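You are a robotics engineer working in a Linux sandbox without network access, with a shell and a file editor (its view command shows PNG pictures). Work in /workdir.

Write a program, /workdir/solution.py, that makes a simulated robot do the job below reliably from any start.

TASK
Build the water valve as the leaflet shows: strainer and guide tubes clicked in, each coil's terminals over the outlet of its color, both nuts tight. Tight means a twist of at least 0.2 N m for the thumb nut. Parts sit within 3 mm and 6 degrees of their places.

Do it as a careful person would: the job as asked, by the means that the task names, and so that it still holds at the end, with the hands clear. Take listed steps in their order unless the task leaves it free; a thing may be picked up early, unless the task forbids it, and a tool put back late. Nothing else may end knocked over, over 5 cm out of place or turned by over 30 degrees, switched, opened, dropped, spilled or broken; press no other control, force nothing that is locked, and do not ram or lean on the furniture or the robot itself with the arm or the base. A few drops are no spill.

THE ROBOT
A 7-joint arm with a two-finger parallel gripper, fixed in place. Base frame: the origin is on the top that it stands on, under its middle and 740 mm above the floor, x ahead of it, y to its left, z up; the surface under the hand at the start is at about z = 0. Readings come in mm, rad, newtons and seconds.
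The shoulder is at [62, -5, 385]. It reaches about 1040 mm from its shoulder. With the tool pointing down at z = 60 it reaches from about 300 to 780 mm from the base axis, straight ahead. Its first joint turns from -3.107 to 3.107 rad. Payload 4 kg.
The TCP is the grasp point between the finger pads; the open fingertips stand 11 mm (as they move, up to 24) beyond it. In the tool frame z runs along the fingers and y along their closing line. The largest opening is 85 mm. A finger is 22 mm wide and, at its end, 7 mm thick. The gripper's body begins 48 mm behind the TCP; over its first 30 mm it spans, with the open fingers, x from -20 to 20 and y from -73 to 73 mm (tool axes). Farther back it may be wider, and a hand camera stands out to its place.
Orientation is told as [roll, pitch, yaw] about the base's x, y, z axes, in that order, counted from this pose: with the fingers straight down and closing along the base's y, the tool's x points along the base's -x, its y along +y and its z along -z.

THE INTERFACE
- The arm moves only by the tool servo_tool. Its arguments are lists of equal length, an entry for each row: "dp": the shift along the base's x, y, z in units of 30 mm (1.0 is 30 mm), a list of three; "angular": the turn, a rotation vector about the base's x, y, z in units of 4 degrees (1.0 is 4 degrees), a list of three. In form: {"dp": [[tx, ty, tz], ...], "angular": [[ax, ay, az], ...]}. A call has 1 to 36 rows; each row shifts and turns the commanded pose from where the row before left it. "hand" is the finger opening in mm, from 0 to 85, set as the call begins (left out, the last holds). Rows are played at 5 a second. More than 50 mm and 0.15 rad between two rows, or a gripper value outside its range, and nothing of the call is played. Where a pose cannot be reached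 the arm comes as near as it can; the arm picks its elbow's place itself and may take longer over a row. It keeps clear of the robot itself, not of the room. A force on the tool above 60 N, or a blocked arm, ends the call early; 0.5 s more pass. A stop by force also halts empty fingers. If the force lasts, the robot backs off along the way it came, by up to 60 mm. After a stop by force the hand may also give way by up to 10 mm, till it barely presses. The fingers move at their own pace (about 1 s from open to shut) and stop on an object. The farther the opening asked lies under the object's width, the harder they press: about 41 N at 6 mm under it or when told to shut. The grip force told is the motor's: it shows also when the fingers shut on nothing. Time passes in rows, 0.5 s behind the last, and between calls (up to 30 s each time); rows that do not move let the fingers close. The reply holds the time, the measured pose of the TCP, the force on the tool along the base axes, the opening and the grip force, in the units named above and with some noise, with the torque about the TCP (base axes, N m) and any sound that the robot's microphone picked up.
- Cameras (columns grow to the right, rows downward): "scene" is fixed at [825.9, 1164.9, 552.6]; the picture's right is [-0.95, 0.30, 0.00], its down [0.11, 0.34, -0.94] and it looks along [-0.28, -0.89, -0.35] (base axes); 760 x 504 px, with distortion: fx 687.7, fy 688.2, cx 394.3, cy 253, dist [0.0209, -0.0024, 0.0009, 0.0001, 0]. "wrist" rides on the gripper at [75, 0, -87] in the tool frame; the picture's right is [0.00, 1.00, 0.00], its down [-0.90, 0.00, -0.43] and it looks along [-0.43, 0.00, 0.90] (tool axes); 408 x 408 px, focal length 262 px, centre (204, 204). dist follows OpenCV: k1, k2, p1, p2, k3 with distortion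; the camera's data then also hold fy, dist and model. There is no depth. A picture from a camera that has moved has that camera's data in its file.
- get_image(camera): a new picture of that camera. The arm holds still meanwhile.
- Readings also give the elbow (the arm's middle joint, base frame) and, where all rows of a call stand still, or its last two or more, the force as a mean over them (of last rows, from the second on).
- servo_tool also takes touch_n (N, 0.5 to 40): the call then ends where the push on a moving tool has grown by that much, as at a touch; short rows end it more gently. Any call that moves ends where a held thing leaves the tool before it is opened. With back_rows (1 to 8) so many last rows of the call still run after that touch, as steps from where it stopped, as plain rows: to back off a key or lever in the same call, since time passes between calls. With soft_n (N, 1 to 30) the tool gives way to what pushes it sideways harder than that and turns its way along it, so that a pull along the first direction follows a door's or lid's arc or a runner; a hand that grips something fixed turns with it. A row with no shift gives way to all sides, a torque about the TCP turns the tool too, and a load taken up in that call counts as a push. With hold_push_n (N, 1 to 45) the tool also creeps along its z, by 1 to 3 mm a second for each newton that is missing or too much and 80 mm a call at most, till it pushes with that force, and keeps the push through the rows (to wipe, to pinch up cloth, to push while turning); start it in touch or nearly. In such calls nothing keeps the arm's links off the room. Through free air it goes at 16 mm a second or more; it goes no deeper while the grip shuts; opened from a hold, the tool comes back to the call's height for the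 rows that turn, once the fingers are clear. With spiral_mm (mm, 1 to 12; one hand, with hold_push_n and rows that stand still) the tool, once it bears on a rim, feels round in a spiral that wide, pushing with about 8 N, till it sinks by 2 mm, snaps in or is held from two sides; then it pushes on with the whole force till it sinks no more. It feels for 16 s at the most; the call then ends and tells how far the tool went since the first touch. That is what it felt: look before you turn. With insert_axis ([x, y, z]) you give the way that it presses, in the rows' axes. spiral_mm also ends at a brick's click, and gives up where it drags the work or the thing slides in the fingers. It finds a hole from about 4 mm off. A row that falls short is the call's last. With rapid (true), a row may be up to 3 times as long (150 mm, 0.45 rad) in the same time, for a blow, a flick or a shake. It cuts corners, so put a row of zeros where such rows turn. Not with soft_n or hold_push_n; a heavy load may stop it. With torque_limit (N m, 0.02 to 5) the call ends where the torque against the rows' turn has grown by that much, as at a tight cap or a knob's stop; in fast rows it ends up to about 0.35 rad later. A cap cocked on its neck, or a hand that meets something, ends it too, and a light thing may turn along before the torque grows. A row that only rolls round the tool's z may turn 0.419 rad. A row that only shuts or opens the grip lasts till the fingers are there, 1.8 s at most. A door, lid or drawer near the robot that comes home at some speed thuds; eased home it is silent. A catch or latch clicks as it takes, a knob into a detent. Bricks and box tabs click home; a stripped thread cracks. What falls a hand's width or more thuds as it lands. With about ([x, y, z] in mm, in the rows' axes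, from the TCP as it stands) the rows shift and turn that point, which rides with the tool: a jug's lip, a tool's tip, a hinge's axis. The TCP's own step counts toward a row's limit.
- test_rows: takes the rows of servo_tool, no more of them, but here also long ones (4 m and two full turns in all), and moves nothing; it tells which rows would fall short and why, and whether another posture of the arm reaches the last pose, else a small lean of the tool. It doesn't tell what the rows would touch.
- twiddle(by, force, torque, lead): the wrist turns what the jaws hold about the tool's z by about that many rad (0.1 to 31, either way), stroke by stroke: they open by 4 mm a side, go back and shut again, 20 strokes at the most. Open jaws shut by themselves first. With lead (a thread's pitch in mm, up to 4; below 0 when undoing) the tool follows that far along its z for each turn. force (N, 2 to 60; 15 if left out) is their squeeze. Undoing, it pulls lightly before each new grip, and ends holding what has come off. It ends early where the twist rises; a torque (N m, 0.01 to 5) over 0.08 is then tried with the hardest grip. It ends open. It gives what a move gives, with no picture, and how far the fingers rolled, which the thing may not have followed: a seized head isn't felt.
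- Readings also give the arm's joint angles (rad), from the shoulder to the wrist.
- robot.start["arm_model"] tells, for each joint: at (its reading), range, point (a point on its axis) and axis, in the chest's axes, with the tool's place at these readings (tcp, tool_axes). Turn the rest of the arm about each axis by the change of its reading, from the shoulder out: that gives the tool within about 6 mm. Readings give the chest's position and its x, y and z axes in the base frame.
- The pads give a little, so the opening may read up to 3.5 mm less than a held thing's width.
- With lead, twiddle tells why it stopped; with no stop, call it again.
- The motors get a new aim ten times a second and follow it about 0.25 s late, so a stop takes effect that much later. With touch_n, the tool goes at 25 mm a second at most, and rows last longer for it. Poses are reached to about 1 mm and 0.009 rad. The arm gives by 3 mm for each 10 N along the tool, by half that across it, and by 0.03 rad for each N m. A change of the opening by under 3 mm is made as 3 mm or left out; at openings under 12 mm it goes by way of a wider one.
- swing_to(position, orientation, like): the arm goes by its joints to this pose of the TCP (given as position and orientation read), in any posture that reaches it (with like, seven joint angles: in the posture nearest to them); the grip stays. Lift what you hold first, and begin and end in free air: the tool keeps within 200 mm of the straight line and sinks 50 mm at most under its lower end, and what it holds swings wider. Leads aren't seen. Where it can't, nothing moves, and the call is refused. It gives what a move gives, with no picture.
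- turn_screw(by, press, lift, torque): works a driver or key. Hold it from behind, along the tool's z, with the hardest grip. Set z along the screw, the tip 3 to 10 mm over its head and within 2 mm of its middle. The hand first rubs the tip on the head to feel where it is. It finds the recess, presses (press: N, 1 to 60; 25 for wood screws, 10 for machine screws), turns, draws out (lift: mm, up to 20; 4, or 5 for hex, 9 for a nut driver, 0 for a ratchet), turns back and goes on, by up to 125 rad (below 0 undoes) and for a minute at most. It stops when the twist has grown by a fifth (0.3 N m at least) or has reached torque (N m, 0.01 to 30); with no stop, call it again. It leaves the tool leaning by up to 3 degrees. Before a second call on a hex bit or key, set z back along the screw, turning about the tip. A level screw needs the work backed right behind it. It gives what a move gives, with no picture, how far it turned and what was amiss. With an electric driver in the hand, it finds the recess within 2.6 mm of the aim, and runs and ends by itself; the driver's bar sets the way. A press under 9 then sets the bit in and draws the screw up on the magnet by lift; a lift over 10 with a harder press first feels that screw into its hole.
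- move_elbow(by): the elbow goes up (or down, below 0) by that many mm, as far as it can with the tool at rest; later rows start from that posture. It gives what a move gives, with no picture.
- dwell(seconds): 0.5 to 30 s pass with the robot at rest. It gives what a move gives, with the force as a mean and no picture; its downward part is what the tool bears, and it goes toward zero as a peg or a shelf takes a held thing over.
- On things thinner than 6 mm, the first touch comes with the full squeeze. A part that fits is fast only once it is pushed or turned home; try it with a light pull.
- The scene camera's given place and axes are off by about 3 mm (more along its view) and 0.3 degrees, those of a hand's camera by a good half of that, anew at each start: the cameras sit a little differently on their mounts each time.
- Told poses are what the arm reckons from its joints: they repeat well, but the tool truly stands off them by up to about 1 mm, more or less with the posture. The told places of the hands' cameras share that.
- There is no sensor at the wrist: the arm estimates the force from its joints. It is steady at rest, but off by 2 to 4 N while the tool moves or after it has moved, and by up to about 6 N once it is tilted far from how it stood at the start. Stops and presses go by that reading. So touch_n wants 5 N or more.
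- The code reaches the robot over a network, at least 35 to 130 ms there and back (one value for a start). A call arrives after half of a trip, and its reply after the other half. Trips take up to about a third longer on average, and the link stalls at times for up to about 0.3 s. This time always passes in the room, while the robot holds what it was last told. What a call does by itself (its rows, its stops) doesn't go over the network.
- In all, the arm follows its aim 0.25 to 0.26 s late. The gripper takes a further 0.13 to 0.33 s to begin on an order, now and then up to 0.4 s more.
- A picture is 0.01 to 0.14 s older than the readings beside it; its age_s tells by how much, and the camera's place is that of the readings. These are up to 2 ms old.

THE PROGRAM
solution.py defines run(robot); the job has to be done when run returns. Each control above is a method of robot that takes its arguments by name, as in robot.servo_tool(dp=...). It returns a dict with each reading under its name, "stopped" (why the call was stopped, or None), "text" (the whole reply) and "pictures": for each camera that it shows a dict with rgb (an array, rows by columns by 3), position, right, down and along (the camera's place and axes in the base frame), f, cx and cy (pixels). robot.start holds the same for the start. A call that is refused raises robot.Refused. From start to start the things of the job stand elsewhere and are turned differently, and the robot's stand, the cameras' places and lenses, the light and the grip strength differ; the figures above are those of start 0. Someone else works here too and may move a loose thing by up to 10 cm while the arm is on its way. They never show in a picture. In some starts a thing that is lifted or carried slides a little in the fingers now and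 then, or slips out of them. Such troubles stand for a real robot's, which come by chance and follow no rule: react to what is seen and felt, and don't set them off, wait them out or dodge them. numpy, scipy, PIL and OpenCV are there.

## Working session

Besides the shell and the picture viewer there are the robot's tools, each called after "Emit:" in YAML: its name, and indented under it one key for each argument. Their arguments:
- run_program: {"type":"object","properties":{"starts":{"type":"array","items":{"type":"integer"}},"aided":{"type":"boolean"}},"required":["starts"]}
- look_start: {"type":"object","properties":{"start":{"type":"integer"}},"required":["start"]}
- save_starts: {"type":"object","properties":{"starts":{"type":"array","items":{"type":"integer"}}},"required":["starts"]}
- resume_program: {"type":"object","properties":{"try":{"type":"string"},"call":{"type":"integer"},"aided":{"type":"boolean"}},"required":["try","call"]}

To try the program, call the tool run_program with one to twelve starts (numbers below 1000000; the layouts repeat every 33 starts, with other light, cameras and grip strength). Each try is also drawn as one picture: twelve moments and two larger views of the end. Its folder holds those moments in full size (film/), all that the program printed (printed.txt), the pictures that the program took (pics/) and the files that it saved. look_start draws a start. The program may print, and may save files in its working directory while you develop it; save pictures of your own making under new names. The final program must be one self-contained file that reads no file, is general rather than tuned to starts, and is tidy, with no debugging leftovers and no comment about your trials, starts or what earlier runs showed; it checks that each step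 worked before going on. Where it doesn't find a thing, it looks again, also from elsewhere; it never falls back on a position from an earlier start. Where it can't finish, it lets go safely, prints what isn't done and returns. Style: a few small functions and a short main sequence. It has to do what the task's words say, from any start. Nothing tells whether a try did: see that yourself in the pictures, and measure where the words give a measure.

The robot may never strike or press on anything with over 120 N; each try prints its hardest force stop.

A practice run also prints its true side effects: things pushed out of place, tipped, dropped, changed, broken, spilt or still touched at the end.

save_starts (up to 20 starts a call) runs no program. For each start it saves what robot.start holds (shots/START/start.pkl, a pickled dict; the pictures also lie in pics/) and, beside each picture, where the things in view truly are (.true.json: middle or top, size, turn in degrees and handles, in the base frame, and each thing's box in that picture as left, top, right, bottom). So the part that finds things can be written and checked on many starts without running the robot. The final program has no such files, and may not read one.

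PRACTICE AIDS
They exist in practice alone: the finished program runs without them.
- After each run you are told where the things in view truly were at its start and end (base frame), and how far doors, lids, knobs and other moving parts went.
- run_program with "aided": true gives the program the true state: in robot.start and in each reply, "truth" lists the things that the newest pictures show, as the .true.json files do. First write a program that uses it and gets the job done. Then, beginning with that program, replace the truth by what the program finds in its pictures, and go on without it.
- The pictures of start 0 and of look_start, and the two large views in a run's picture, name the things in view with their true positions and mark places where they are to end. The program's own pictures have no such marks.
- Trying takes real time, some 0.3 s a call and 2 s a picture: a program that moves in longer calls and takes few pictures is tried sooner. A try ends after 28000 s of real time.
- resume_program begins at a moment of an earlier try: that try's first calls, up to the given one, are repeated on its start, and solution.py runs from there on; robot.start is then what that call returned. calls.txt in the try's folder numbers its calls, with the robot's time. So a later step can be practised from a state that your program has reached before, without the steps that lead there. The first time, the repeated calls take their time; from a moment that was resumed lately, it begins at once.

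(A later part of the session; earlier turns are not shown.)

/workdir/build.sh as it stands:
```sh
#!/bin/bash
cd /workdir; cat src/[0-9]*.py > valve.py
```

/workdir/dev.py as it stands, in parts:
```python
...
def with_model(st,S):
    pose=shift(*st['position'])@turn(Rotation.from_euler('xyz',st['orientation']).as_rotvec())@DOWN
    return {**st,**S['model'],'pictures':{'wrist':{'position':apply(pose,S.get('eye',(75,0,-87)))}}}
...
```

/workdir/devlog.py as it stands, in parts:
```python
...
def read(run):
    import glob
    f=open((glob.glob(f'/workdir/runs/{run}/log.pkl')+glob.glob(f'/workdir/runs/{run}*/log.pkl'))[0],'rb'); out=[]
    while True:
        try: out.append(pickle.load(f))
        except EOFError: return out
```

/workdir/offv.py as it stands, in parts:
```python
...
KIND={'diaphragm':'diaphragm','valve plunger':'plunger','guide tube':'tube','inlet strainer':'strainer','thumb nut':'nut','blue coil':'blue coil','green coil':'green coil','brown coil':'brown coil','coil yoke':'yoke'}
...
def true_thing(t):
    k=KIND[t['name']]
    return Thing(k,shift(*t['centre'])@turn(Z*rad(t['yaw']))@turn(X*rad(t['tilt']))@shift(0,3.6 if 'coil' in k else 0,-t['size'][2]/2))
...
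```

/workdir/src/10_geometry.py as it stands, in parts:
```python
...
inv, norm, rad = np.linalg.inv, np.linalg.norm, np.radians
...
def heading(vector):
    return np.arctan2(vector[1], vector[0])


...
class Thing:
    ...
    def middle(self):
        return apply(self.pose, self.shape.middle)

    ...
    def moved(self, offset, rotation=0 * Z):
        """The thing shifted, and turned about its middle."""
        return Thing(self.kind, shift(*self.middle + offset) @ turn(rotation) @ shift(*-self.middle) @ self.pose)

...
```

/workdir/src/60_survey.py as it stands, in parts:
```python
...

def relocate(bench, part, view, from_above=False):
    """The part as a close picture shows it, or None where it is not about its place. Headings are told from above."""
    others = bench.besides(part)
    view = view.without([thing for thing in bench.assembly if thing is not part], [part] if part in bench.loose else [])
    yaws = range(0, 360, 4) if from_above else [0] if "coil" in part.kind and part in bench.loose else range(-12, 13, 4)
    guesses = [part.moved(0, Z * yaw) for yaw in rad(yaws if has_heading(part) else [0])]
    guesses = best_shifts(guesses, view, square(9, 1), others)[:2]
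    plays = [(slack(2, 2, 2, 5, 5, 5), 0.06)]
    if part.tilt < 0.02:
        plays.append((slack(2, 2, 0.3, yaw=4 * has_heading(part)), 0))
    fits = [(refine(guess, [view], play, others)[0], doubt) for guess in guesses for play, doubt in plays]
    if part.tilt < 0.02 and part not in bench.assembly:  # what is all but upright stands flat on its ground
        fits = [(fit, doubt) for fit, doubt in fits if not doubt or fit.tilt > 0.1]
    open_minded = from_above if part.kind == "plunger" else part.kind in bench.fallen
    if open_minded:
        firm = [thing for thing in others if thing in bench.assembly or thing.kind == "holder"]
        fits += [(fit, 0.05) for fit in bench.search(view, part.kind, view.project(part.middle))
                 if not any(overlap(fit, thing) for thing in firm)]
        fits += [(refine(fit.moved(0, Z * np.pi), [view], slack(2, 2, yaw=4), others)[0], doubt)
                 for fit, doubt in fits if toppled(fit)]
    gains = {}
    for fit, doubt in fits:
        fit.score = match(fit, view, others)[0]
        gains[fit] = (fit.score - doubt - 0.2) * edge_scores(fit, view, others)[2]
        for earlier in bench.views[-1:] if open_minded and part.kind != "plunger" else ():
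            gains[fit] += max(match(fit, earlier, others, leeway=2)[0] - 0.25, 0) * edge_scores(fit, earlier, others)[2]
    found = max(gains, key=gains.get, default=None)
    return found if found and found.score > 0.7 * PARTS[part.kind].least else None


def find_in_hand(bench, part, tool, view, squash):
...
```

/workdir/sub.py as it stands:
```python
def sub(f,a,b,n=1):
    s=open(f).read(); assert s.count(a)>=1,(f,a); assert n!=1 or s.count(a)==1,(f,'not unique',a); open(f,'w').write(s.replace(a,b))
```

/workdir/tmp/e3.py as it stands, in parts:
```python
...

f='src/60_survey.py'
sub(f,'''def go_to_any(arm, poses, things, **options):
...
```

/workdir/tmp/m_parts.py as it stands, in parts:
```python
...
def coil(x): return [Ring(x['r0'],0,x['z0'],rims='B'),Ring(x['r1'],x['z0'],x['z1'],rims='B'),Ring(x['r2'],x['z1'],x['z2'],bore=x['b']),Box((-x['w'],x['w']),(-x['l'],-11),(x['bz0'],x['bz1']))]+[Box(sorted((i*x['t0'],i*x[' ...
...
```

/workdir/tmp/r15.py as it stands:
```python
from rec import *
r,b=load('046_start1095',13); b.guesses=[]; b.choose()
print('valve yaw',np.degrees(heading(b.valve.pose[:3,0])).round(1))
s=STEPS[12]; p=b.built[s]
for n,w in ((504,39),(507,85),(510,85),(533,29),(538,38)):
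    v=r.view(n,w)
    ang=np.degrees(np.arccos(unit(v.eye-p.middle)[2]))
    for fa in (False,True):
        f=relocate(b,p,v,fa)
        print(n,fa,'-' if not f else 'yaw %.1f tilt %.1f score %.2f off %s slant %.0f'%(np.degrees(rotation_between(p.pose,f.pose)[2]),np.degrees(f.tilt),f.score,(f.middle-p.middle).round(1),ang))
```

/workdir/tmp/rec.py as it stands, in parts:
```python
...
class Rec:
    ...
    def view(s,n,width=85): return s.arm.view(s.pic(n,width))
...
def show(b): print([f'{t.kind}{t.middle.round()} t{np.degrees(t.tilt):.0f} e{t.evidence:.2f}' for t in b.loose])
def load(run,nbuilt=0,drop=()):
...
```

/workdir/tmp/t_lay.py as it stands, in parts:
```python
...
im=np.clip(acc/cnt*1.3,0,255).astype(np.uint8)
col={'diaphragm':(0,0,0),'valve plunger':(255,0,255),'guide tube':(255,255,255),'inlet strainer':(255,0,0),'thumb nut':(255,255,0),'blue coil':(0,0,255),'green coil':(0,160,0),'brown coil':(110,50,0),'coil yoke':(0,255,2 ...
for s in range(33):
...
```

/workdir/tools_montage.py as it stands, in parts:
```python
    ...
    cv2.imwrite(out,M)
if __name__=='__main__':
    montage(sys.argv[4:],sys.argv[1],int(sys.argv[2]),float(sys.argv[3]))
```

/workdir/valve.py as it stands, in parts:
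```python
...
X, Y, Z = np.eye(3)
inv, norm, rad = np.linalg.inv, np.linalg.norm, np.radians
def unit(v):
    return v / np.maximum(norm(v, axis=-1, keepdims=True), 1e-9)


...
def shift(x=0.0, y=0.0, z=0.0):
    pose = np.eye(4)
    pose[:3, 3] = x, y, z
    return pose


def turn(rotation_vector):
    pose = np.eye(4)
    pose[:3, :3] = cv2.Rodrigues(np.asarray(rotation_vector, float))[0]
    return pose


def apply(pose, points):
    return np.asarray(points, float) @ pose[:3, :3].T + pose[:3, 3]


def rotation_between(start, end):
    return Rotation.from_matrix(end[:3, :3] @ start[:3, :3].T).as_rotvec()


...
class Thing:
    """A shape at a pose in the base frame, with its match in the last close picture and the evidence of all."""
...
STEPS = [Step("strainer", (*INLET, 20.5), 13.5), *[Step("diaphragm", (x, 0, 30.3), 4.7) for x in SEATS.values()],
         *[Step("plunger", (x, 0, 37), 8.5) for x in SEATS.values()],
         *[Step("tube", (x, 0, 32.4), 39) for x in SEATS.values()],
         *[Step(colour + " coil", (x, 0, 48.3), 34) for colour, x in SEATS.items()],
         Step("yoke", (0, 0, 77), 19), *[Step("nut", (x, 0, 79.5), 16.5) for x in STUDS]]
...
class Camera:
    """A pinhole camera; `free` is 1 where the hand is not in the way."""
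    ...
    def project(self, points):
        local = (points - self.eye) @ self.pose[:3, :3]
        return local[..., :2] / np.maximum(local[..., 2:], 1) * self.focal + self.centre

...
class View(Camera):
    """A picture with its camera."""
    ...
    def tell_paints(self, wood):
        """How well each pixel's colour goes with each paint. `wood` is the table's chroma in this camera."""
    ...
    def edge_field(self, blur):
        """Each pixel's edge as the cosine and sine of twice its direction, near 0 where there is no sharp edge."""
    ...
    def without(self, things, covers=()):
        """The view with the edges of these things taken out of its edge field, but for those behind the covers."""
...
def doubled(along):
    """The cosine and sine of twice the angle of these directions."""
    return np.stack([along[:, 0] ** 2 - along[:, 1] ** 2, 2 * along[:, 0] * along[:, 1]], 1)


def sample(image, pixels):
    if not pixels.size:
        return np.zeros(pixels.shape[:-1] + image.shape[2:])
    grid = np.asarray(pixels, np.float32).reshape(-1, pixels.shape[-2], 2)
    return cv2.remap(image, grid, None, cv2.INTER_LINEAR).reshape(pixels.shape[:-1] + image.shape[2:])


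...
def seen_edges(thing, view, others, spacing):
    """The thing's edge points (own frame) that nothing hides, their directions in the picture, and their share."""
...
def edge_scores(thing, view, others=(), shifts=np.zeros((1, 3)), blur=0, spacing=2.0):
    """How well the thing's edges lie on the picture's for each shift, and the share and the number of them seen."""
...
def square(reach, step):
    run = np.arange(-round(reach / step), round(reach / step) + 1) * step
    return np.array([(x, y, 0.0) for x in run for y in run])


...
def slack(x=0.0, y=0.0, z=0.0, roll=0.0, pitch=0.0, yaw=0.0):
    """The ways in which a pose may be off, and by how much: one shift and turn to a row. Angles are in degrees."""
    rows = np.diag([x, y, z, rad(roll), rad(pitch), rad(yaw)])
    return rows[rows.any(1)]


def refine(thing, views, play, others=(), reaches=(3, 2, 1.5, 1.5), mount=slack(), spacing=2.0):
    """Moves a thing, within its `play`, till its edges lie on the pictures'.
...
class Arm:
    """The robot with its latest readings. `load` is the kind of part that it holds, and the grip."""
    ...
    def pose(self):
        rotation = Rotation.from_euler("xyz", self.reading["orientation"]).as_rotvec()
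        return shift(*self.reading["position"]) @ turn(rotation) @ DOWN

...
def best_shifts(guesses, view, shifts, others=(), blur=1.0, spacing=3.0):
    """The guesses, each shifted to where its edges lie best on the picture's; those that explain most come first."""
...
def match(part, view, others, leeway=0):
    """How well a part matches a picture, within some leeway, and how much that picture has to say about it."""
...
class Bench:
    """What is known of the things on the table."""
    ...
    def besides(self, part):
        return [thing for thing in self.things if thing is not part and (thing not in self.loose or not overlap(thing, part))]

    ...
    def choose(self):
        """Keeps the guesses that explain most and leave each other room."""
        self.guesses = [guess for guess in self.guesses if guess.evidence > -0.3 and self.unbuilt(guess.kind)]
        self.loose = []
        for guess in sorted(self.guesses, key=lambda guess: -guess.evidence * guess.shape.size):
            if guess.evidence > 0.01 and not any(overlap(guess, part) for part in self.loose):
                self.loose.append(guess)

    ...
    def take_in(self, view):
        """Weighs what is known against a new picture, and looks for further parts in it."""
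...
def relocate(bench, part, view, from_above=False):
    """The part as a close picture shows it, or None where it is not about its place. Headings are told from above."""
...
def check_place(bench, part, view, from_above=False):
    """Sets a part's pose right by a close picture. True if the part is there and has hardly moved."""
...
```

View /workdir/tmp/a.png

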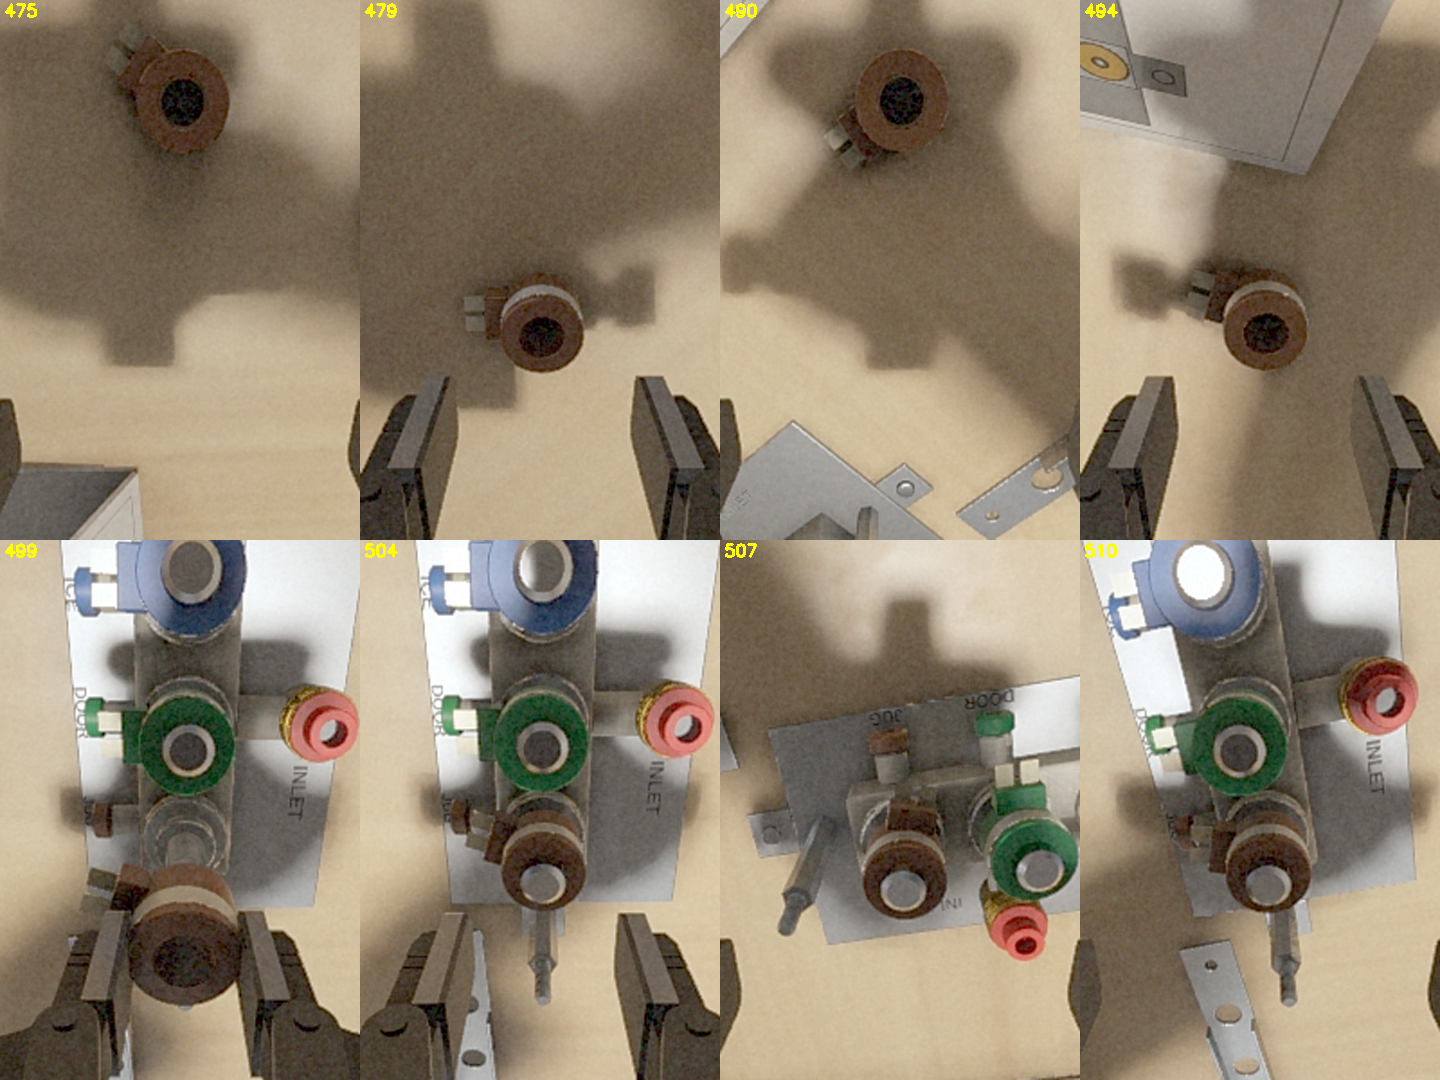

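```bash
cd /workdir && export PYTHONPATH=$PYTHONPATH:tmp && cat > tmp/r16.py <<'E'
from rec import *
r,b=load('046_start1095',12); b.guesses=[]; b.choose(); b.fallen={'brown coil'}
v=r.view(486,29); b.take_in(v); show(b)
p=[t for t in b.loose if t.kind=='brown coil'][0]
hd=lambda t:np.degrees(heading(t.pose[:3,0]))
print('486',hd(p),p.score if hasattr(p,'score') else None)
for n,w in ((490,85),(494,50)):
    v=r.view(n,w)
    for fa in (False,True):
        f=relocate(b,p,v,fa)
        print(n,fa,'-' if not f else 'hd %.1f tilt %.1f score %.2f mid %s'%(hd(f),np.degrees(f.tilt),f.score,f.middle.round(1)))
    vv=v.without(b.assembly,[p])
    row=[]
    for yaw in range(-32,33,4):
        g=f.moved(0,Z*rad(yaw))
        g1=best_shifts([g],vv,square(9,1),b.besides(p))[0]
        s,_,c=edge_scores(g1,vv,b.besides(p),blur=1.0,spacing=3.0)
        g2=refine(g1,[vv],slack(2,2,0.3,yaw=4),b.besides(p))[0]
        print('  %.0f coarse %.1f -> %.1f score %.3f n %d'%(hd(g),(s[0]-0.15)*c,hd(g2),match(g2,vv,b.besides(p))[0],edge_scores(g2,vv,b.besides(p))[2]))
E
python tmp/r16.py; sed -n 1,80p src/10_geometry.py | head -5; grep -n "class Thing" -A45 src/10_geometry.py; ls runs | awk -F_ '{print $1}' | uniq -c | tr '\n' ' '; ls tmp/*.pkl | wc -l; nproc; free -g
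```

```text
['nut[ -76. -371.    9.] t0 e0.24', 'brown coil[  62. -433.   14.] t180 e0.07', 'nut[ 368. -453.    9.] t0 e0.12', 'yoke[  82. -251.    7.] t0 e0.01']
486 12.758804185508717 0.0
490 False hd 100.7 tilt 0.0 score 0.46 mid [  62.4 -432.6   13.8]
490 True hd 100.7 tilt 0.0 score 0.46 mid [  62.4 -432.6   13.8]
  69 coarse 26.8 -> 69.3 score 0.434 n 203
  73 coarse 22.3 -> 71.6 score 0.412 n 203
  77 coarse 28.1 -> 76.6 score 0.447 n 203
  81 coarse 31.7 -> 81.9 score 0.513 n 203
  85 coarse 29.1 -> 82.0 score 0.515 n 203
  89 coarse 24.8 -> 87.3 score 0.450 n 203
  93 coarse 25.3 -> 95.1 score 0.464 n 203
  97 coarse 28.8 -> 95.3 score 0.463 n 203
  101 coarse 29.8 -> 100.7 score 0.462 n 203
  105 coarse 27.0 -> 102.2 score 0.462 n 203
  109 coarse 26.6 -> 106.9 score 0.451 n 203
  113 coarse 24.5 -> 112.4 score 0.428 n 203
  117 coarse 24.5 -> 115.7 score 0.432 n 203
  121 coarse 24.2 -> 121.8 score 0.432 n 203
  125 coarse 25.4 -> 122.1 score 0.433 n 203
  129 coarse 24.4 -> 127.0 score 0.425 n 203
  133 coarse 24.2 -> 131.2 score 0.424 n 203
494 False hd 11.7 tilt 177.5 score 0.54 mid [  61.4 -432.3   14. ]
494 True hd 48.5 tilt 177.4 score 0.54 mid [  61.4 -432.3   14.1]
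  16 coarse 57.2 -> 17.4 score 0.519 n 303
  20 coarse 56.9 -> 20.9 score 0.514 n 310
  24 coarse 56.2 -> 25.1 score 0.521 n 310
  28 coarse 58.4 -> 30.0 score 0.527 n 310
  32 coarse 58.4 -> 33.4 score 0.511 n 310
  36 coarse 57.9 -> 37.2 score 0.524 n 311
  40 coarse 57.8 -> 39.0 score 0.517 n 311
  44 coarse 60.7 -> 43.7 score 0.535 n 308
  48 coarse 59.9 -> 48.4 score 0.535 n 309
  52 coarse 57.9 -> 54.1 score 0.529 n 307
  56 coarse 58.7 -> 58.0 score 0.530 n 307
  60 coarse 58.0 -> 59.5 score 0.530 n 308
  64 coarse 56.2 -> 64.9 score 0.527 n 309
  68 coarse 56.6 -> 67.6 score 0.509 n 309
  72 coarse 54.9 -> 72.2 score 0.520 n 308
  76 coarse 53.0 -> 76.1 score 0.518 n 299
  80 coarse 49.9 -> 80.9 score 0.516 n 297
"""Builds the three-way water valve of the leaflet.

Every thing is described by a few rings and boxes. The same shapes are matched to the edges and colours in the
pictures to find the things, and are used to keep the hand clear of them. Lengths are in mm, angles in rad,
and a pose is a 4 x 4 matrix.
188:class Thing:
189-    """A shape at a pose in the base frame, with its match in the last close picture and the evidence of all."""
190-
191-    def __init__(self, kind, pose):
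192-        self.kind, self.shape, self.pose = kind, SHAPES[kind], pose
193-        self.score = self.evidence = 0.0
194-
195-    @property
196-    def middle(self):
197-        return apply(self.pose, self.shape.middle)
198-
199-    @property
200-    def skin(self):
201-        return apply(self.pose, self.shape.skin)
202-
203-    @property
204-    def tilt(self):
205-        return np.arccos(np.clip(self.pose[2, 2], -1, 1))
206-
207-    def moved(self, offset, rotation=0 * Z):
208-        """The thing shifted, and turned about its middle."""
209-        return Thing(self.kind, shift(*self.middle + offset) @ turn(rotation) @ shift(*-self.middle) @ self.pose)
210-
211-    def hides(self, eye, points):
212-        back = inv(self.pose)
213-        return self.shape.hides(apply(back, eye), apply(back, points))
214-
215-
216-def clearance(points, things, enough=30.0, table=False):
217-    """How far the points keep from the things, and if asked from the table, up to `enough`."""
218-    least = min(enough, points[:, 2].min() + 4) if table else enough
219-    for thing in things:
220-        offsets = points - thing.middle
221-        near = np.einsum("ij,ij->i", offsets, offsets) < (thing.shape.size + enough) ** 2
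222-        if near.any():
223-            least = min(least, thing.shape.gap(apply(inv(thing.pose), points[near]), enough))
224-    return least
      1 002       1 004       1 005       1 006       1 007       4 008       1 009       1 010       1 011       1 012       1 013       1 014       1 015       1 016      12 017      12 018      12 022      12 023       1 024      12 025      12 026      12 027      12 029      12 031      12 033      12 034       1 036       1 037       1 038       5 039       4 040      12 041      12 042       5 043      12 044      12 046 54
2
               total        used        free      shared  buff/cache   available
Mem:               3           0           3           0           0           3
Swap:              0           0           0
```

```bash
cd /workdir; cat replay.py; cat offv.py; cat devlog.py; ls runs/026_start*/ | head -20; ls runs/025_start* -d | tr '\n' ' '; ls runs/026_start* -d | tr '\n' ' '; ls runs/046_start1095; ls -t tmp/*.py | head -50 | tr '\n' ' '; grep -n "middle" src/10_geometry.py
```

```text
"""replay a logged run offline from a checkpoint: replay(run, call) -> arm, bench"""
import sys,os,pickle,glob,types
import dev as D, valve as M, devlog
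from offv import *
class End(BaseException): pass
class Fake:
    Refused=KeyError; truth=()
    def __init__(s,L,n):
        s.L={m:(name,kw,r) for m,name,kw,r,t in L if name!='note'}; s.n=n; s.start={**s.L[0][2],**s.L[n][2]}; s.time=0
    def note(s,*a,**k): pass
    def __getattr__(s,name):
        def call(**kw):
            s.n+=1
            if s.n not in s.L or s.L[s.n][0]!=name: raise End(f'{s.n} {name} vs {s.L.get(s.n,[0])[0]}')
            r=s.L[s.n][2]; s.time=r.get('time',s.time); return r
        return call
def replay(run,n=0,quiet=False):
    R=Fake(devlog.read(run),n); D.R=R; D.F=open(os.devnull,'w') if quiet else sys.stdout; 
    if not hasattr(D,'hooked'): D.hooks(); D.hooked=1
    if not n: return R,Arm(R),None
    S=pickle.load(open(f'/workdir/runs/{run}/ck_{n:04d}.pkl','rb')); R.start=D.with_model(R.start,S); arm=Arm(R); return R,arm,D.restore(S,arm)
def views(run,ck=None):
    """call number -> (arm pose, width, view) of all wrist pictures"""
    L=devlog.read(run); S=pickle.load(open(sorted(glob.glob(f'/workdir/runs/{run}/ck_*.pkl'))[0],'rb'))
    arm=Arm(types.SimpleNamespace(start=D.with_model(L[0][3],S))); arm.offset=S['offset']; out={}
    for n,name,kw,r,t in L:
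        if 'position' in r: arm.reading=r
        if 'wrist' in r.get('pictures',{}): v=arm.view(r['pictures']['wrist']); v.tell_paints(S['wood']); v.tool=arm.pose; v.width=arm.width; out[n]=v
    return out
def each_view(run,want=None):
    """yields call number, view (with .tool, .width, .truth in base frame), one at a time"""
    L=devlog.read(run); S=pickle.load(open(sorted(glob.glob(f'/workdir/runs/{run}/ck_*.pkl'))[0],'rb'))
    arm=Arm(types.SimpleNamespace(start=D.with_model(L[0][3],S))); arm.offset=S['offset']; arm.wood=S['wood']
    for n,name,kw,r,t in L:
        if 'position' in r: arm.reading=r
        if 'wrist' in r.get('pictures',{}) and (want is None or n in want):
            v=arm.view(r['pictures']['wrist']); v.tool=arm.pose; v.width=arm.width; v.truth=r.get('truth',[]); v.valve=Thing('valve',S['valve']); yield n,v
from valve import *
import off,pickle
KIND={'diaphragm':'diaphragm','valve plunger':'plunger','guide tube':'tube','inlet strainer':'strainer','thumb nut':'nut','blue coil':'blue coil','green coil':'green coil','brown coil':'brown coil','coil yoke':'yoke'}
np.set_printoptions(suppress=True,linewidth=170,precision=2)
def true_thing(t):
    k=KIND[t['name']]
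    return Thing(k,shift(*t['centre'])@turn(Z*rad(t['yaw']))@turn(X*rad(t['tilt']))@shift(0,3.6 if 'coil' in k else 0,-t['size'][2]/2))
def start(s): return pickle.load(open(f'/workdir/shots/{s}/start.pkl','rb'))
def trues(s): return [true_thing(t) for t in off.truth(s%33) if t['name'] in KIND]
def overlay(view,things,zoom=2,step=2,gamma=.75,labels=None,colour=(255,0,255),mask=False):
    im=cv2.resize(view.rgb,None,fx=zoom,fy=zoom,interpolation=cv2.INTER_CUBIC); im=(255*np.clip(im/255,0,1)**gamma).astype(np.uint8)
    if mask:
        m=cv2.resize(view.free,None,fx=zoom,fy=zoom,interpolation=cv2.INTER_NEAREST); im[cv2.morphologyEx(m,cv2.MORPH_GRADIENT,np.ones((2,2)))>0]=(0,255,0)
    for i,t in enumerate(things):
        P,_=t.shape.outline(apply(inv(t.pose),view.eye),step*view.pixel_size(t.middle)); uv=(view.project(apply(t.pose,P))+.5)*zoom-.5
        for q in uv[(abs(uv)<5000).all(1)]: cv2.circle(im,(int(round(q[0])),int(round(q[1]))),0 if zoom<3 else 1,colour,-1)
        if labels and len(uv) and (abs(uv)<5000).all(): cv2.putText(im,labels[i],(int(uv[:,0].max()),int(uv[:,1].min())),0,.4,(0,255,255))
    return im
def pose_of(r): return shift(*r['position'])@turn(Rotation.from_euler('xyz',r['orientation']).as_rotvec())@DOWN
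import devlog,types
def survey(run):
    """world things, offset and the calibrated wrist views of a logged run"""
    L=devlog.read(run); W=[kw for n,name,kw,r,t in L if name=='note' and kw['tag']=='world'][0]
    arm=Arm(types.SimpleNamespace(start=L[0][3])); arm.offset=W['offset']; views=[]
    for n,name,kw,r,t in L:
        if 'position' in r: arm.reading=r
        if 'wrist' in r.get('pictures',{}): views.append(arm.view(r['pictures']['wrist']))
    return [Thing(*t) for t in W['things']],arm,views
"""dev wrapper: logs all calls and replies to log.pkl in the run folder"""
import pickle, time
class Logged:
    def __init__(s,robot,limit=1500):
        s._r=robot; s.start=robot.start; s.Refused=robot.Refused; s._f=open('log.pkl','wb'); s.n=0; s._limit=limit; s._t0=time.time()
        s._put('start',{},robot.start)
    def _put(s,name,kw,r):
        r=dict(r); r['pictures']={c:{k:v for k,v in p.items()} for c,p in r.get('pictures',{}).items()}
        pickle.dump((s.n,name,kw,r,time.time()-s._t0),s._f); s._f.flush()
    def refused(s,name): pass
    def note(s,tag,**data):
        pickle.dump((s.n,'note',dict(tag=tag,**data),{},time.time()-s._t0),s._f); s._f.flush()
    def __getattr__(s,name):
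        def call(**kw):
            if s.n>=s._limit: raise SystemExit('dev call limit')
            try: r=getattr(s._r,name)(**kw)
            except s.Refused:
                s.note('refused',name=name,kw=kw); s.refused(name); raise
            s.n+=1; s._put(name,kw,r); return r
        return call
def read(run):
    import glob
    f=open((glob.glob(f'/workdir/runs/{run}/log.pkl')+glob.glob(f'/workdir/runs/{run}*/log.pkl'))[0],'rb'); out=[]
    while True:
        try: out.append(pickle.load(f))
        except EOFError: return out
runs/026_start203/:
calls.txt
ck_0037.pkl
ck_0055.pkl
ck_0069.pkl
ck_0084.pkl
ck_0099.pkl
ck_0124.pkl
ck_0149.pkl
ck_0168.pkl
ck_0199.pkl
ck_0230.pkl
ck_0276.pkl
ck_0297.pkl
ck_0318.pkl
ck_0336.pkl
ck_0351.pkl
ck_0372.pkl
dev.txt
film.png
runs/025_start69 runs/025_start71 runs/025_start72 runs/025_start76 runs/025_start78 runs/025_start80 runs/025_start82 runs/025_start84 runs/025_start89 runs/025_start91 runs/025_start97 runs/025_start98 runs/026_start203 runs/026_start204 runs/026_start205 runs/026_start206 runs/026_start207 runs/026_start208 runs/026_start209 runs/026_start210 runs/026_start211 runs/026_start212 runs/026_start213 runs/026_start214 calls.txt
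film
film.png
pics
printed.txt
solution.py
tmp/r16.py tmp/r15.py tmp/r14.py tmp/cand.py tmp/ff.py tmp/r13.py tmp/g5.py tmp/r12.py tmp/g4.py tmp/g3.py tmp/r11.py tmp/r10.py tmp/g2.py tmp/g1.py tmp/calls.py tmp/crop.py tmp/r9.py tmp/r8.py tmp/r7.py tmp/z1.py tmp/r6.py tmp/r5.py tmp/mont.py tmp/r4.py tmp/r3.py tmp/rec.py tmp/r2.py tmp/r1.py tmp/c3.py tmp/c2.py tmp/d1.py tmp/s1.py tmp/c1.py tmp/fix6.py tmp/sg.py tmp/pl2.py tmp/pl1.py tmp/p8.py tmp/fix5.py tmp/p7.py tmp/p6.py tmp/p5.py tmp/p4.py tmp/p3.py tmp/p2.py tmp/p1.py tmp/fix4.py tmp/fix3.py tmp/t15.py tmp/room.py 61:    """The middles of equal pieces of an interval, each about `step` long."""
105:        square, middle = (ray[:, :2] ** 2).sum(1), (p[:, :2] * ray[:, :2]).sum(1)
106:        half = np.sqrt(np.maximum(middle ** 2 - square * ((p[:, :2] ** 2).sum(1) - (self.radius - skin) ** 2), 0))
107:        enter = np.maximum(np.maximum(ends.min(0), (-middle - half) / square), 0)
108:        leave = np.minimum(np.minimum(ends.max(0), (-middle + half) / square), 1)
161:        self.bounds, self.middle = Box(*zip(low, high)), Z * (low + high) / 2
162:        self.size = norm(self.skin - self.middle, axis=1).max()
196:    def middle(self):
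197:        return apply(self.pose, self.shape.middle)
208:        """The thing shifted, and turned about its middle."""
209:        return Thing(self.kind, shift(*self.middle + offset) @ turn(rotation) @ shift(*-self.middle) @ self.pose)
220:        offsets = points - thing.middle
```

```bash
cd /workdir && export PYTHONPATH=$PYTHONPATH:tmp && cat > tmp/h1.py <<'E'
"""collects close pictures of upright coils with their truth"""
from offv import *
import devlog,glob,os,types,dev as D
out=[]
for run in sorted(os.path.basename(f) for b in ('022','023','025','026') for f in glob.glob(f'runs/{b}_start*')):
    cks=sorted(glob.glob(f'runs/{run}/ck_*.pkl'))
    if not cks or not os.path.exists(f'runs/{run}/log.pkl'): continue
    try: L=devlog.read(run)
    except Exception as e: print(run,e); continue
    S=pickle.load(open(cks[0],'rb'))
    arm=Arm(types.SimpleNamespace(start=D.with_model(L[0][3],S))); arm.offset=S['offset']; arm.wood=S['wood']
    k=0
    for n,name,kw,r,t in L:
        if 'position' in r: arm.reading=r
        p=r.get('pictures',{}).get('wrist')
        if not p or 'truth' not in r: continue
        things=[true_thing(t) for t in r['truth'] if t['name'] in KIND]
        cam=Camera(p); use=[]
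        for i,t in enumerate(things):
            if 'coil' in t.kind and t.tilt<0.04:
                d=norm(cam.eye-t.middle); uv=cam.project(t.middle)
                if 120<d<200 and abs(uv[0]-204)<45 and 60<uv[1]<290 and norm(t.middle-arm.pose[:3,3])>35 and (abs(t.middle[2]-14)<3 or abs(t.middle[2]-62)<3): use.append(i)
        if use:
            v=arm.view(p)
            out.append(dict(run=run,n=n,pic={k:(np.array(x) if k=='rgb' else x) for k,x in p.items()},pose=v.pose,free=np.packbits(v.free>0.5),wood=S['wood'],valve=S['valve'],things=[(t.kind,t.pose) for t in things],use=use)); k+=len(use)
    print(run,k,end='; ',flush=True); del L
pickle.dump(out,open('tmp/coils.pkl','wb')); print(len(out))
E
timeout 550 python tmp/h1.py; ls -la tmp/coils.pkl
```

```text
022_start75 21; 022_start78 0; 022_start90 21; 022_start98 0; 023_start66 17; 023_start69 3; 023_start72 0; 023_start77 18; 023_start79 22; 023_start86 20; 023_start88 20; 025_start69 18; 025_start72 19; 025_start76 23; 025_start89 19; 026_start203 20; 026_start208 21; 026_start209 25; 026_start211 20; 026_start212 19; 026_start214 16; 270
-rw-r--r-- 1 agent agent 141348817 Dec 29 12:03 tmp/coils.pkl
```

```bash
cd /workdir && export PYTHONPATH=$PYTHONPATH:tmp && cat > tmp/h2.py <<'E'
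from offv import *
import valve as M, time
def cases():
    for d in pickle.load(open('tmp/coils.pkl','rb')):
        v=View(d['pic']); v.pose=d['pose']; v.free=np.unpackbits(d['free']).reshape(408,408).astype(np.float32); v.tell_paints(d['wood'])
        things=[Thing(*t) for t in d['things']]
        for i in d['use']:
            b=Bench.__new__(Bench); b.valve=Thing('valve',d['valve']); b.built={}; b.loose=[]; b.room=[]; b.fallen=set(); b.views=[]; b.propped=None
            for t in things:
                for s in STEPS:
                    if s.kind==t.kind and norm(apply(b.valve.pose,s.place)-t.pose[:3,3])<4: b.built[s]=Thing(s.kind,b.valve.pose@shift(*s.place))
            t=things[i]; step=[s for s in b.built if s.kind==t.kind]
            if any(s.kind=='yoke' for s in b.built): continue
            yield d,v,b,t,(step[0] if step else None)
def err(t,f): return np.degrees(rotation_between(t.pose,f.pose)[2])
if __name__=='__main__':
    rows=[]; rng=np.random.default_rng(0)
    for d,v,b,t,step in cases():
        p=Thing(t.kind,t.pose).moved(0) if not step else b.built[step].moved(0,Z*rotation_between(b.built[step].pose,t.pose)[2])
        if step: b.built[step]=p
        else: b.loose=[p]
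        f=relocate(b,p,v)
        if not f: continue
        others=b.besides(p); vv=v.without([x for x in b.assembly if x is not p],[p] if p in b.loose else [])
        yaws=np.arange(-44,45,1.0); base=f.moved(0,-Z*rotation_between(t.pose,f.pose)[2])
        cur={k:[] for k in ('s2','s1','b5','n')}
        for y in yaws:
            g=base.moved(0,Z*rad(y))
            cur['s2'].append(edge_scores(g,vv,others)[0][0]); s,_,n=edge_scores(g,vv,others,spacing=1.0); cur['s1'].append(s[0]); cur['n'].append(n); cur['b5'].append(edge_scores(g,vv,others,blur=0.6,spacing=1.0)[0][0])
        slant=np.degrees(np.arccos(unit(v.eye-t.middle)[2]))
        rows.append(dict(run=d['run'],n=d['n'],kind=t.kind,built=bool(step),slant=slant,e=err(t,f),score=f.score,tilt=f.tilt,**{'c_'+k:np.array(x) for k,x in cur.items()}))
    pickle.dump(rows,open('tmp/h2.pkl','wb')); print(len(rows))
E
time timeout 570 python tmp/h2.py; cat > tmp/h3.py <<'E'
import pickle,numpy as np
rows=pickle.load(open('tmp/h2.pkl','rb')); Y=np.arange(-44,45,1.0)
for built in (False,True):
  for lo,hi in ((0,12),(12,35),(35,90)):
    R=[r for r in rows if r['built']==built and lo<=r['slant']<hi]
    if not R: continue
    print('built',built,'slant',lo,hi,len(R))
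    e=np.abs([r['e'] for r in R]); print('   now  med %.1f p90 %.1f max %.1f'%(np.median(e),np.percentile(e,90),e.max()))
    for k,fn in (('s2',lambda r:r['c_s2']),('s1',lambda r:r['c_s1']),('b5',lambda r:r['c_b5']),('gain',lambda r:(r['c_s1']-0.2)*r['c_n'])):
        e=np.abs([Y[fn(r).argmax()] for r in R]); m=[fn(r)[abs(Y)<=4].max()-fn(r)[abs(Y)>8].max() for r in R]
        print('   %-4s med %.1f p90 %.1f max %.1f  >5: %d  margin min %.3f p10 %.3f med %.3f'%(k,np.median(e),np.percentile(e,90),e.max(),(e>5).sum(),min(m),np.percentile(m,10),np.median(m)))
E
python tmp/h3.py
```

```text
real	9m30.020s
user	9m29.358s
sys	0m0.373s
Traceback (most recent call last):
  File "/workdir/tmp/h3.py", line 2, in <module>
    rows=pickle.load(open('tmp/h2.pkl','rb')); Y=np.arange(-44,45,1.0)
                     ~~~~^^^^^^^^^^^^^^^^^^^
FileNotFoundError: [Errno 2] No such file or directory: 'tmp/h2.pkl'
```

```bash
cd /workdir && export PYTHONPATH=$PYTHONPATH:tmp && python - <<'E'
s=open('tmp/h2.py').read()
s=s.replace("yaws=np.arange(-44,45,1.0)","yaws=np.arange(-30,31,2.0)")
s=s.replace("""            cur['s2'].append(edge_scores(g,vv,others)[0][0]); s,_,n=edge_scores(g,vv,others,spacing=1.0); cur['s1'].append(s[0]); cur['n'].append(n); cur['b5'].append(edge_scores(g,vv,others,blur=0.6,spacing=1.0)[0][0])
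""","""            pts,al,_=seen_edges(g,vv,others,1.0); px=vv.project(apply(g.pose,pts)); w=doubled(al)
            a=(sample(vv.edge_field(0),px)*w).sum(1); c=(sample(vv.edge_field(0.6),px)*w).sum(1)
            cur['s1'].append(a.mean()); cur['s2'].append(a[::2].mean()); cur['b5'].append(c.mean()); cur['n'].append(len(a))
""")
s=s.replace("for d in pickle.load(open('tmp/coils.pkl','rb')):","for d in pickle.load(open('tmp/coils.pkl','rb'))[int(sys.argv[1])::2]:").replace("import valve as M, time","import valve as M, time, sys")
s=s.replace("open('tmp/h2.pkl','wb')","open(f'tmp/h2_{sys.argv[1]}.pkl','wb')")
open('tmp/h2.py','w').write(s)
s=open('tmp/h3.py').read()
s=s.replace("rows=pickle.load(open('tmp/h2.pkl','rb')); Y=np.arange(-44,45,1.0)","rows=sum((pickle.load(open(f'tmp/h2_{i}.pkl','rb')) for i in (0,1)),[]); Y=np.arange(-30,31,2.0)")
open('tmp/h3.py','w').write(s)
E
export OMP_NUM_THREADS=1 OPENBLAS_NUM_THREADS=1; time (timeout 560 python tmp/h2.py 0 & timeout 560 python tmp/h2.py 1; wait); python tmp/h3.py
```

```text
104
109
built False slant 0 12 64
   now  med 0.3 p90 0.9 max 1.8
   s2   med 0.0 p90 0.0 max 2.0  >5: 0  margin min 0.064 p10 0.075 med 0.109
   s1   med 0.0 p90 0.0 max 2.0  >5: 0  margin min 0.065 p10 0.076 med 0.110
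   b5   med 0.0 p90 0.0 max 2.0  >5: 0  margin min 0.055 p10 0.066 med 0.098
   gain med 0.0 p90 0.0 max 2.0  >5: 0  margin min 26.289 p10 31.522 med 45.363
built False slant 12 35 50
   now  med 0.4 p90 0.8 max 1.1
   s2   med 0.0 p90 0.0 max 2.0  >5: 0  margin min 0.038 p10 0.053 med 0.078
   s1   med 0.0 p90 0.0 max 2.0  >5: 0  margin min 0.038 p10 0.053 med 0.079
   b5   med 0.0 p90 0.0 max 2.0  >5: 0  margin min 0.031 p10 0.047 med 0.066
   gain med 0.0 p90 0.0 max 2.0  >5: 0  margin min 22.110 p10 32.262 med 47.021
built True slant 0 12 44
   now  med 0.7 p90 2.3 max 3.2
   s2   med 0.0 p90 2.0 max 4.0  >5: 0  margin min 0.027 p10 0.039 med 0.073
   s1   med 0.0 p90 2.0 max 4.0  >5: 0  margin min 0.025 p10 0.051 med 0.075
   b5   med 0.0 p90 2.0 max 4.0  >5: 0  margin min 0.025 p10 0.044 med 0.064
   gain med 0.0 p90 2.0 max 4.0  >5: 0  margin min 14.682 p10 25.046 med 41.844
built True slant 12 35 55
   now  med 0.4 p90 0.9 max 1.8
   s2   med 0.0 p90 0.0 max 2.0  >5: 0  margin min 0.023 p10 0.061 med 0.079
   s1   med 0.0 p90 0.0 max 2.0  >5: 0  margin min 0.031 p10 0.058 med 0.079
   b5   med 0.0 p90 0.0 max 2.0  >5: 0  margin min 0.025 p10 0.050 med 0.067
   gain med 0.0 p90 0.0 max 2.0  >5: 0  margin min 1.112 p10 31.165 med 43.946
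real	1m16.029s
user	2m25.594s
sys	0m0.701s
```

```bash
cd /workdir && export PYTHONPATH=$PYTHONPATH:tmp && python - <<'E'
from sub import sub
f='src/60_survey.py'
sub(f,'''def relocate(bench, part, view, from_above=False):
''','''def best_heading(coil, view, others):
    """The upright coil turned to where it explains most. All headings are tried, as one terminal may pass for the other."""
    def gain(turned):
        scores, _, count = edge_scores(turned, view, others)
        return (scores[0] - 0.2) * count

    best = max((Thing(coil.kind, coil.pose @ turn(Z * yaw)) for yaw in rad(range(0, 360, 3))), key=gain)
    best = refine(best, [view], slack(0.5, 0.5, yaw=2), others)[0]
    best.score = match(best, view, others)[0]
    return best


def relocate(bench, part, view, from_above=False):
''')
sub(f,'''    found = max(gains, key=gains.get, default=None)
''','''    found = max(gains, key=gains.get, default=None)
    if found and "coil" in part.kind and found.tilt < 0.1 and unit(view.eye - found.middle)[2] > 0.8:
        found = best_heading(found, view, others)
''')
E
./build.sh; cat > tmp/h4.py <<'E'
from h2 import *
rng=np.random.default_rng(int(sys.argv[1])); rows=[]
for d,v,b,t,step in cases():
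    e0=rng.choice([0,19,-19,40,-70,150])
    p=(Thing(t.kind,t.pose) if not step else b.built[step].moved(0,Z*rotation_between(b.built[step].pose,t.pose)[2])).moved(0,Z*rad(e0))
    if step: b.built[step]=p
    else: b.loose=[p]
    t0=time.time(); f=relocate(b,p,v)
    rows.append((d['run'],d['n'],t.kind,bool(step),np.degrees(np.arccos(unit(v.eye-t.middle)[2])),e0,f and err(t,f),f and f.score,f and np.degrees(f.tilt),f and norm((f.middle-t.middle)[:2]),time.time()-t0))
pickle.dump(rows,open(f'tmp/h4_{sys.argv[1]}.pkl','wb'))
E
export OMP_NUM_THREADS=1 OPENBLAS_NUM_THREADS=1; time (timeout 560 python tmp/h4.py 0 & timeout 560 python tmp/h4.py 1; wait); python - <<'E'
import pickle,numpy as np
R=sum((pickle.load(open(f'tmp/h4_{i}.pkl','rb')) for i in (0,1)),[])
print(len(R),'time',np.mean([r[-1] for r in R]))
for built in (0,1):
    e=np.abs([r[6] for r in R if r[3]==built and r[6] is not None]); print(built,len(e),np.median(e),np.percentile(e,90),e.max())
for r in R:
    if r[6] is None or abs(r[6])>2.9: print([round(float(x),2) if isinstance(x,(float,np.floating)) else x for x in r])
E
python tmp/r15.py; python tmp/r16.py | grep -v coarse
```

```text
250 time 0.8454964389801025
0 114 0.3864665419728438 0.9494268201482887 2.1114504192296883
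1 99 0.40792139190540383 1.3281294872098766 123.7127394082832
['023_start66', 288, 'blue coil', True, 28.24, np.int64(40), 19.7, 0.56, 0.0, 1.18, 1.19]
['023_start66', 318, 'blue coil', True, 9.07, np.int64(-70), None, None, None, None, 0.16]
['023_start66', 318, 'green coil', True, 23.46, np.int64(-70), None, None, None, None, 0.15]
['023_start79', 331, 'green coil', True, 9.44, np.int64(40), 59.34, 0.39, 0.0, 2.19, 1.18]
['023_start79', 346, 'blue coil', True, 9.34, np.int64(0), None, None, None, None, 0.17]
['023_start79', 346, 'green coil', True, 23.59, np.int64(19), None, None, None, None, 0.16]
['023_start86', 316, 'blue coil', True, 11.19, np.int64(0), -2.92, 0.39, 3.15, 0.7, 1.28]
['023_start88', 352, 'blue coil', True, 9.72, np.int64(-19), None, None, None, None, 1.61]
['023_start88', 352, 'green coil', True, 24.11, np.int64(150), None, None, None, None, 0.22]
['025_start69', 257, 'blue coil', True, 0.63, np.int64(150), None, None, None, None, 0.17]
['025_start69', 310, 'green coil', True, 24.2, np.int64(40), None, None, None, None, 0.25]
['025_start69', 310, 'brown coil', True, 9.87, np.int64(150), None, None, None, None, 0.22]
['025_start76', 324, 'green coil', True, 10.17, np.int64(19), 91.08, 0.37, 0.0, 0.75, 1.22]
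['025_start76', 339, 'blue coil', True, 13.41, np.int64(-19), None, None, None, None, 0.18]
['025_start76', 339, 'green coil', True, 27.78, np.int64(-19), None, None, None, None, 0.16]
['025_start89', 297, 'green coil', True, 10.5, np.int64(40), 58.11, 0.33, 0.0, 1.61, 1.18]
['025_start89', 312, 'blue coil', True, 6.86, np.int64(-19), None, None, None, None, 0.17]
['025_start89', 312, 'green coil', True, 21.56, np.int64(-70), None, None, None, None, 0.15]
['026_start208', 344, 'blue coil', True, 12.02, np.int64(40), None, None, None, None, 0.24]
['026_start208', 344, 'green coil', True, 26.96, np.int64(0), None, None, None, None, 0.22]
['026_start209', 332, 'green coil', True, 24.57, np.int64(19), None, None, None, None, 0.24]
['026_start209', 332, 'brown coil', True, 9.85, np.int64(-70), None, None, None, None, 0.21]
['026_start212', 294, 'blue coil', True, 2.95, np.int64(-70), None, None, None, None, 0.13]
['026_start212', 328, 'blue coil', True, 9.93, np.int64(-70), None, None, None, None, 0.17]
['026_start212', 328, 'green coil', True, 24.36, np.int64(0), None, None, None, None, 0.16]
['026_start214', 314, 'green coil', True, 36.79, np.int64(150), None, None, None, None, 1.17]
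['026_start214', 331, 'blue coil', True, 10.21, np.int64(0), None, None, None, None, 0.18]
['026_start214', 331, 'green coil', True, 24.97, np.int64(40), None, None, None, None, 0.17]
['022_start75', 301, 'blue coil', True, 10.16, np.int64(0), None, None, None, None, 0.16]
['022_start75', 301, 'green coil', True, 24.38, np.int64(-70), None, None, None, None, 0.14]
['022_start90', 322, 'blue coil', True, 10.63, np.int64(19), None, None, None, None, 1.19]
['022_start90', 322, 'green coil', True, 24.9, np.int64(-70), None, None, None, None, 0.14]
['023_start77', 318, 'green coil', True, 24.85, np.int64(-19), None, None, None, None, 0.16]
['023_start77', 318, 'brown coil', True, 10.0, np.int64(-70), None, None, None, None, 0.15]
['023_start86', 344, 'blue coil', True, 11.04, np.int64(0), None, None, None, None, 0.25]
['023_start86', 344, 'green coil', True, 25.1, np.int64(19), None, None, None, None, 0.23]
['025_start72', 334, 'green coil', True, 24.59, np.int64(0), None, None, None, None, 0.17]
['025_start72', 334, 'brown coil', True, 9.91, np.int64(-19), None, None, None, None, 0.15]
['025_start89', 281, 'blue coil', True, 10.35, np.int64(-19), 123.71, 0.32, 0.0, 0.99, 1.19]
['025_start89', 302, 'green coil', True, 10.6, np.int64(-19), 56.01, 0.36, 0.0, 1.67, 1.58]
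['026_start203', 345, 'blue coil', True, 10.31, np.int64(19), None, None, None, None, 0.17]
['026_start203', 345, 'green coil', True, 24.45, np.int64(-19), None, None, None, None, 0.15]
['026_start211', 335, 'blue coil', True, 9.92, np.int64(-19), None, None, None, None, 0.18]
['026_start211', 335, 'green coil', True, 24.24, np.int64(19), None, None, None, None, 0.15]
valve yaw -179.9
504 False yaw -18.5 tilt 0.0 score 0.48 off [-0.1 -0.2 -0.1] slant 25
504 True yaw -18.4 tilt 0.0 score 0.49 off [-0.1 -0.2 -0.2] slant 25
507 False yaw -18.2 tilt 0.0 score 0.52 off [ 0.2 -0.6 -0.2] slant 25
507 True yaw -18.1 tilt 0.0 score 0.52 off [ 0.2 -0.6 -0.2] slant 25
510 False yaw -17.7 tilt 0.0 score 0.54 off [-0.1 -0.2 -0.1] slant 25
510 True yaw -17.8 tilt 0.0 score 0.54 off [-0.1 -0.2 -0.1] slant 25
533 False -
533 True -
538 False -
538 True -
['nut[ -76. -371.    9.] t0 e0.24', 'brown coil[  62. -433.   14.] t180 e0.07', 'nut[ 368. -453.    9.] t0 e0.12', 'yoke[  82. -251.    7.] t0 e0.01']
486 12.758804185508717 0.0
490 False hd 82.0 tilt 0.0 score 0.51 mid [  62.4 -432.6   13.8]
490 True hd 82.0 tilt 0.0 score 0.51 mid [  62.4 -432.6   13.8]
494 False hd 11.7 tilt 177.5 score 0.54 mid [  61.4 -432.3   14. ]
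494 True hd 48.5 tilt 177.4 score 0.54 mid [  61.4 -432.3   14.1]
real	1m50.950s
user	3m33.522s
sys	0m0.435s
```

```bash
cd /workdir && export PYTHONPATH=$PYTHONPATH:tmp && cat > tmp/h5.py <<'E'
from rec import *
D=pickle.load(open('tmp/coils.pkl','rb')); want=[('023_start66',288),('023_start79',331),('025_start76',324),('025_start89',297),('025_start89',281),('025_start89',302),('025_start69',257),('026_start212',294),('026_start214',314),('026_start211',335)]
ims=[]
for w in want:
    d=[d for d in D if (d['run'],d['n'])==w][0]; im=(255*(d['pic']['rgb'][30:330,54:354,::-1]/255.)**0.7).astype(np.uint8).copy(); cv2.putText(im,f'{w[0]} {w[1]}',(4,16),0,0.5,(0,255,255),1); ims.append(im)
cv2.imwrite('tmp/a.png',np.vstack([np.hstack(ims[i:i+5]) for i in (0,5)]))
del D
r,b=load('046_start1095',12); b.guesses=[]; b.choose(); b.fallen={'brown coil'}
b.take_in(r.view(486,29)); p=[t for t in b.loose if t.kind=='brown coil'][0]
for n,w,fa in ((490,85,True),(494,50,False)):
    print(n,check_place(b,p,r.view(n,w),fa),np.degrees(heading(p.pose[:3,0])).round(1),np.degrees(p.tilt).round(1))
E
python tmp/h5.py
```

```text
490 False 82.0 0.0
494 True 83.1 0.0
```

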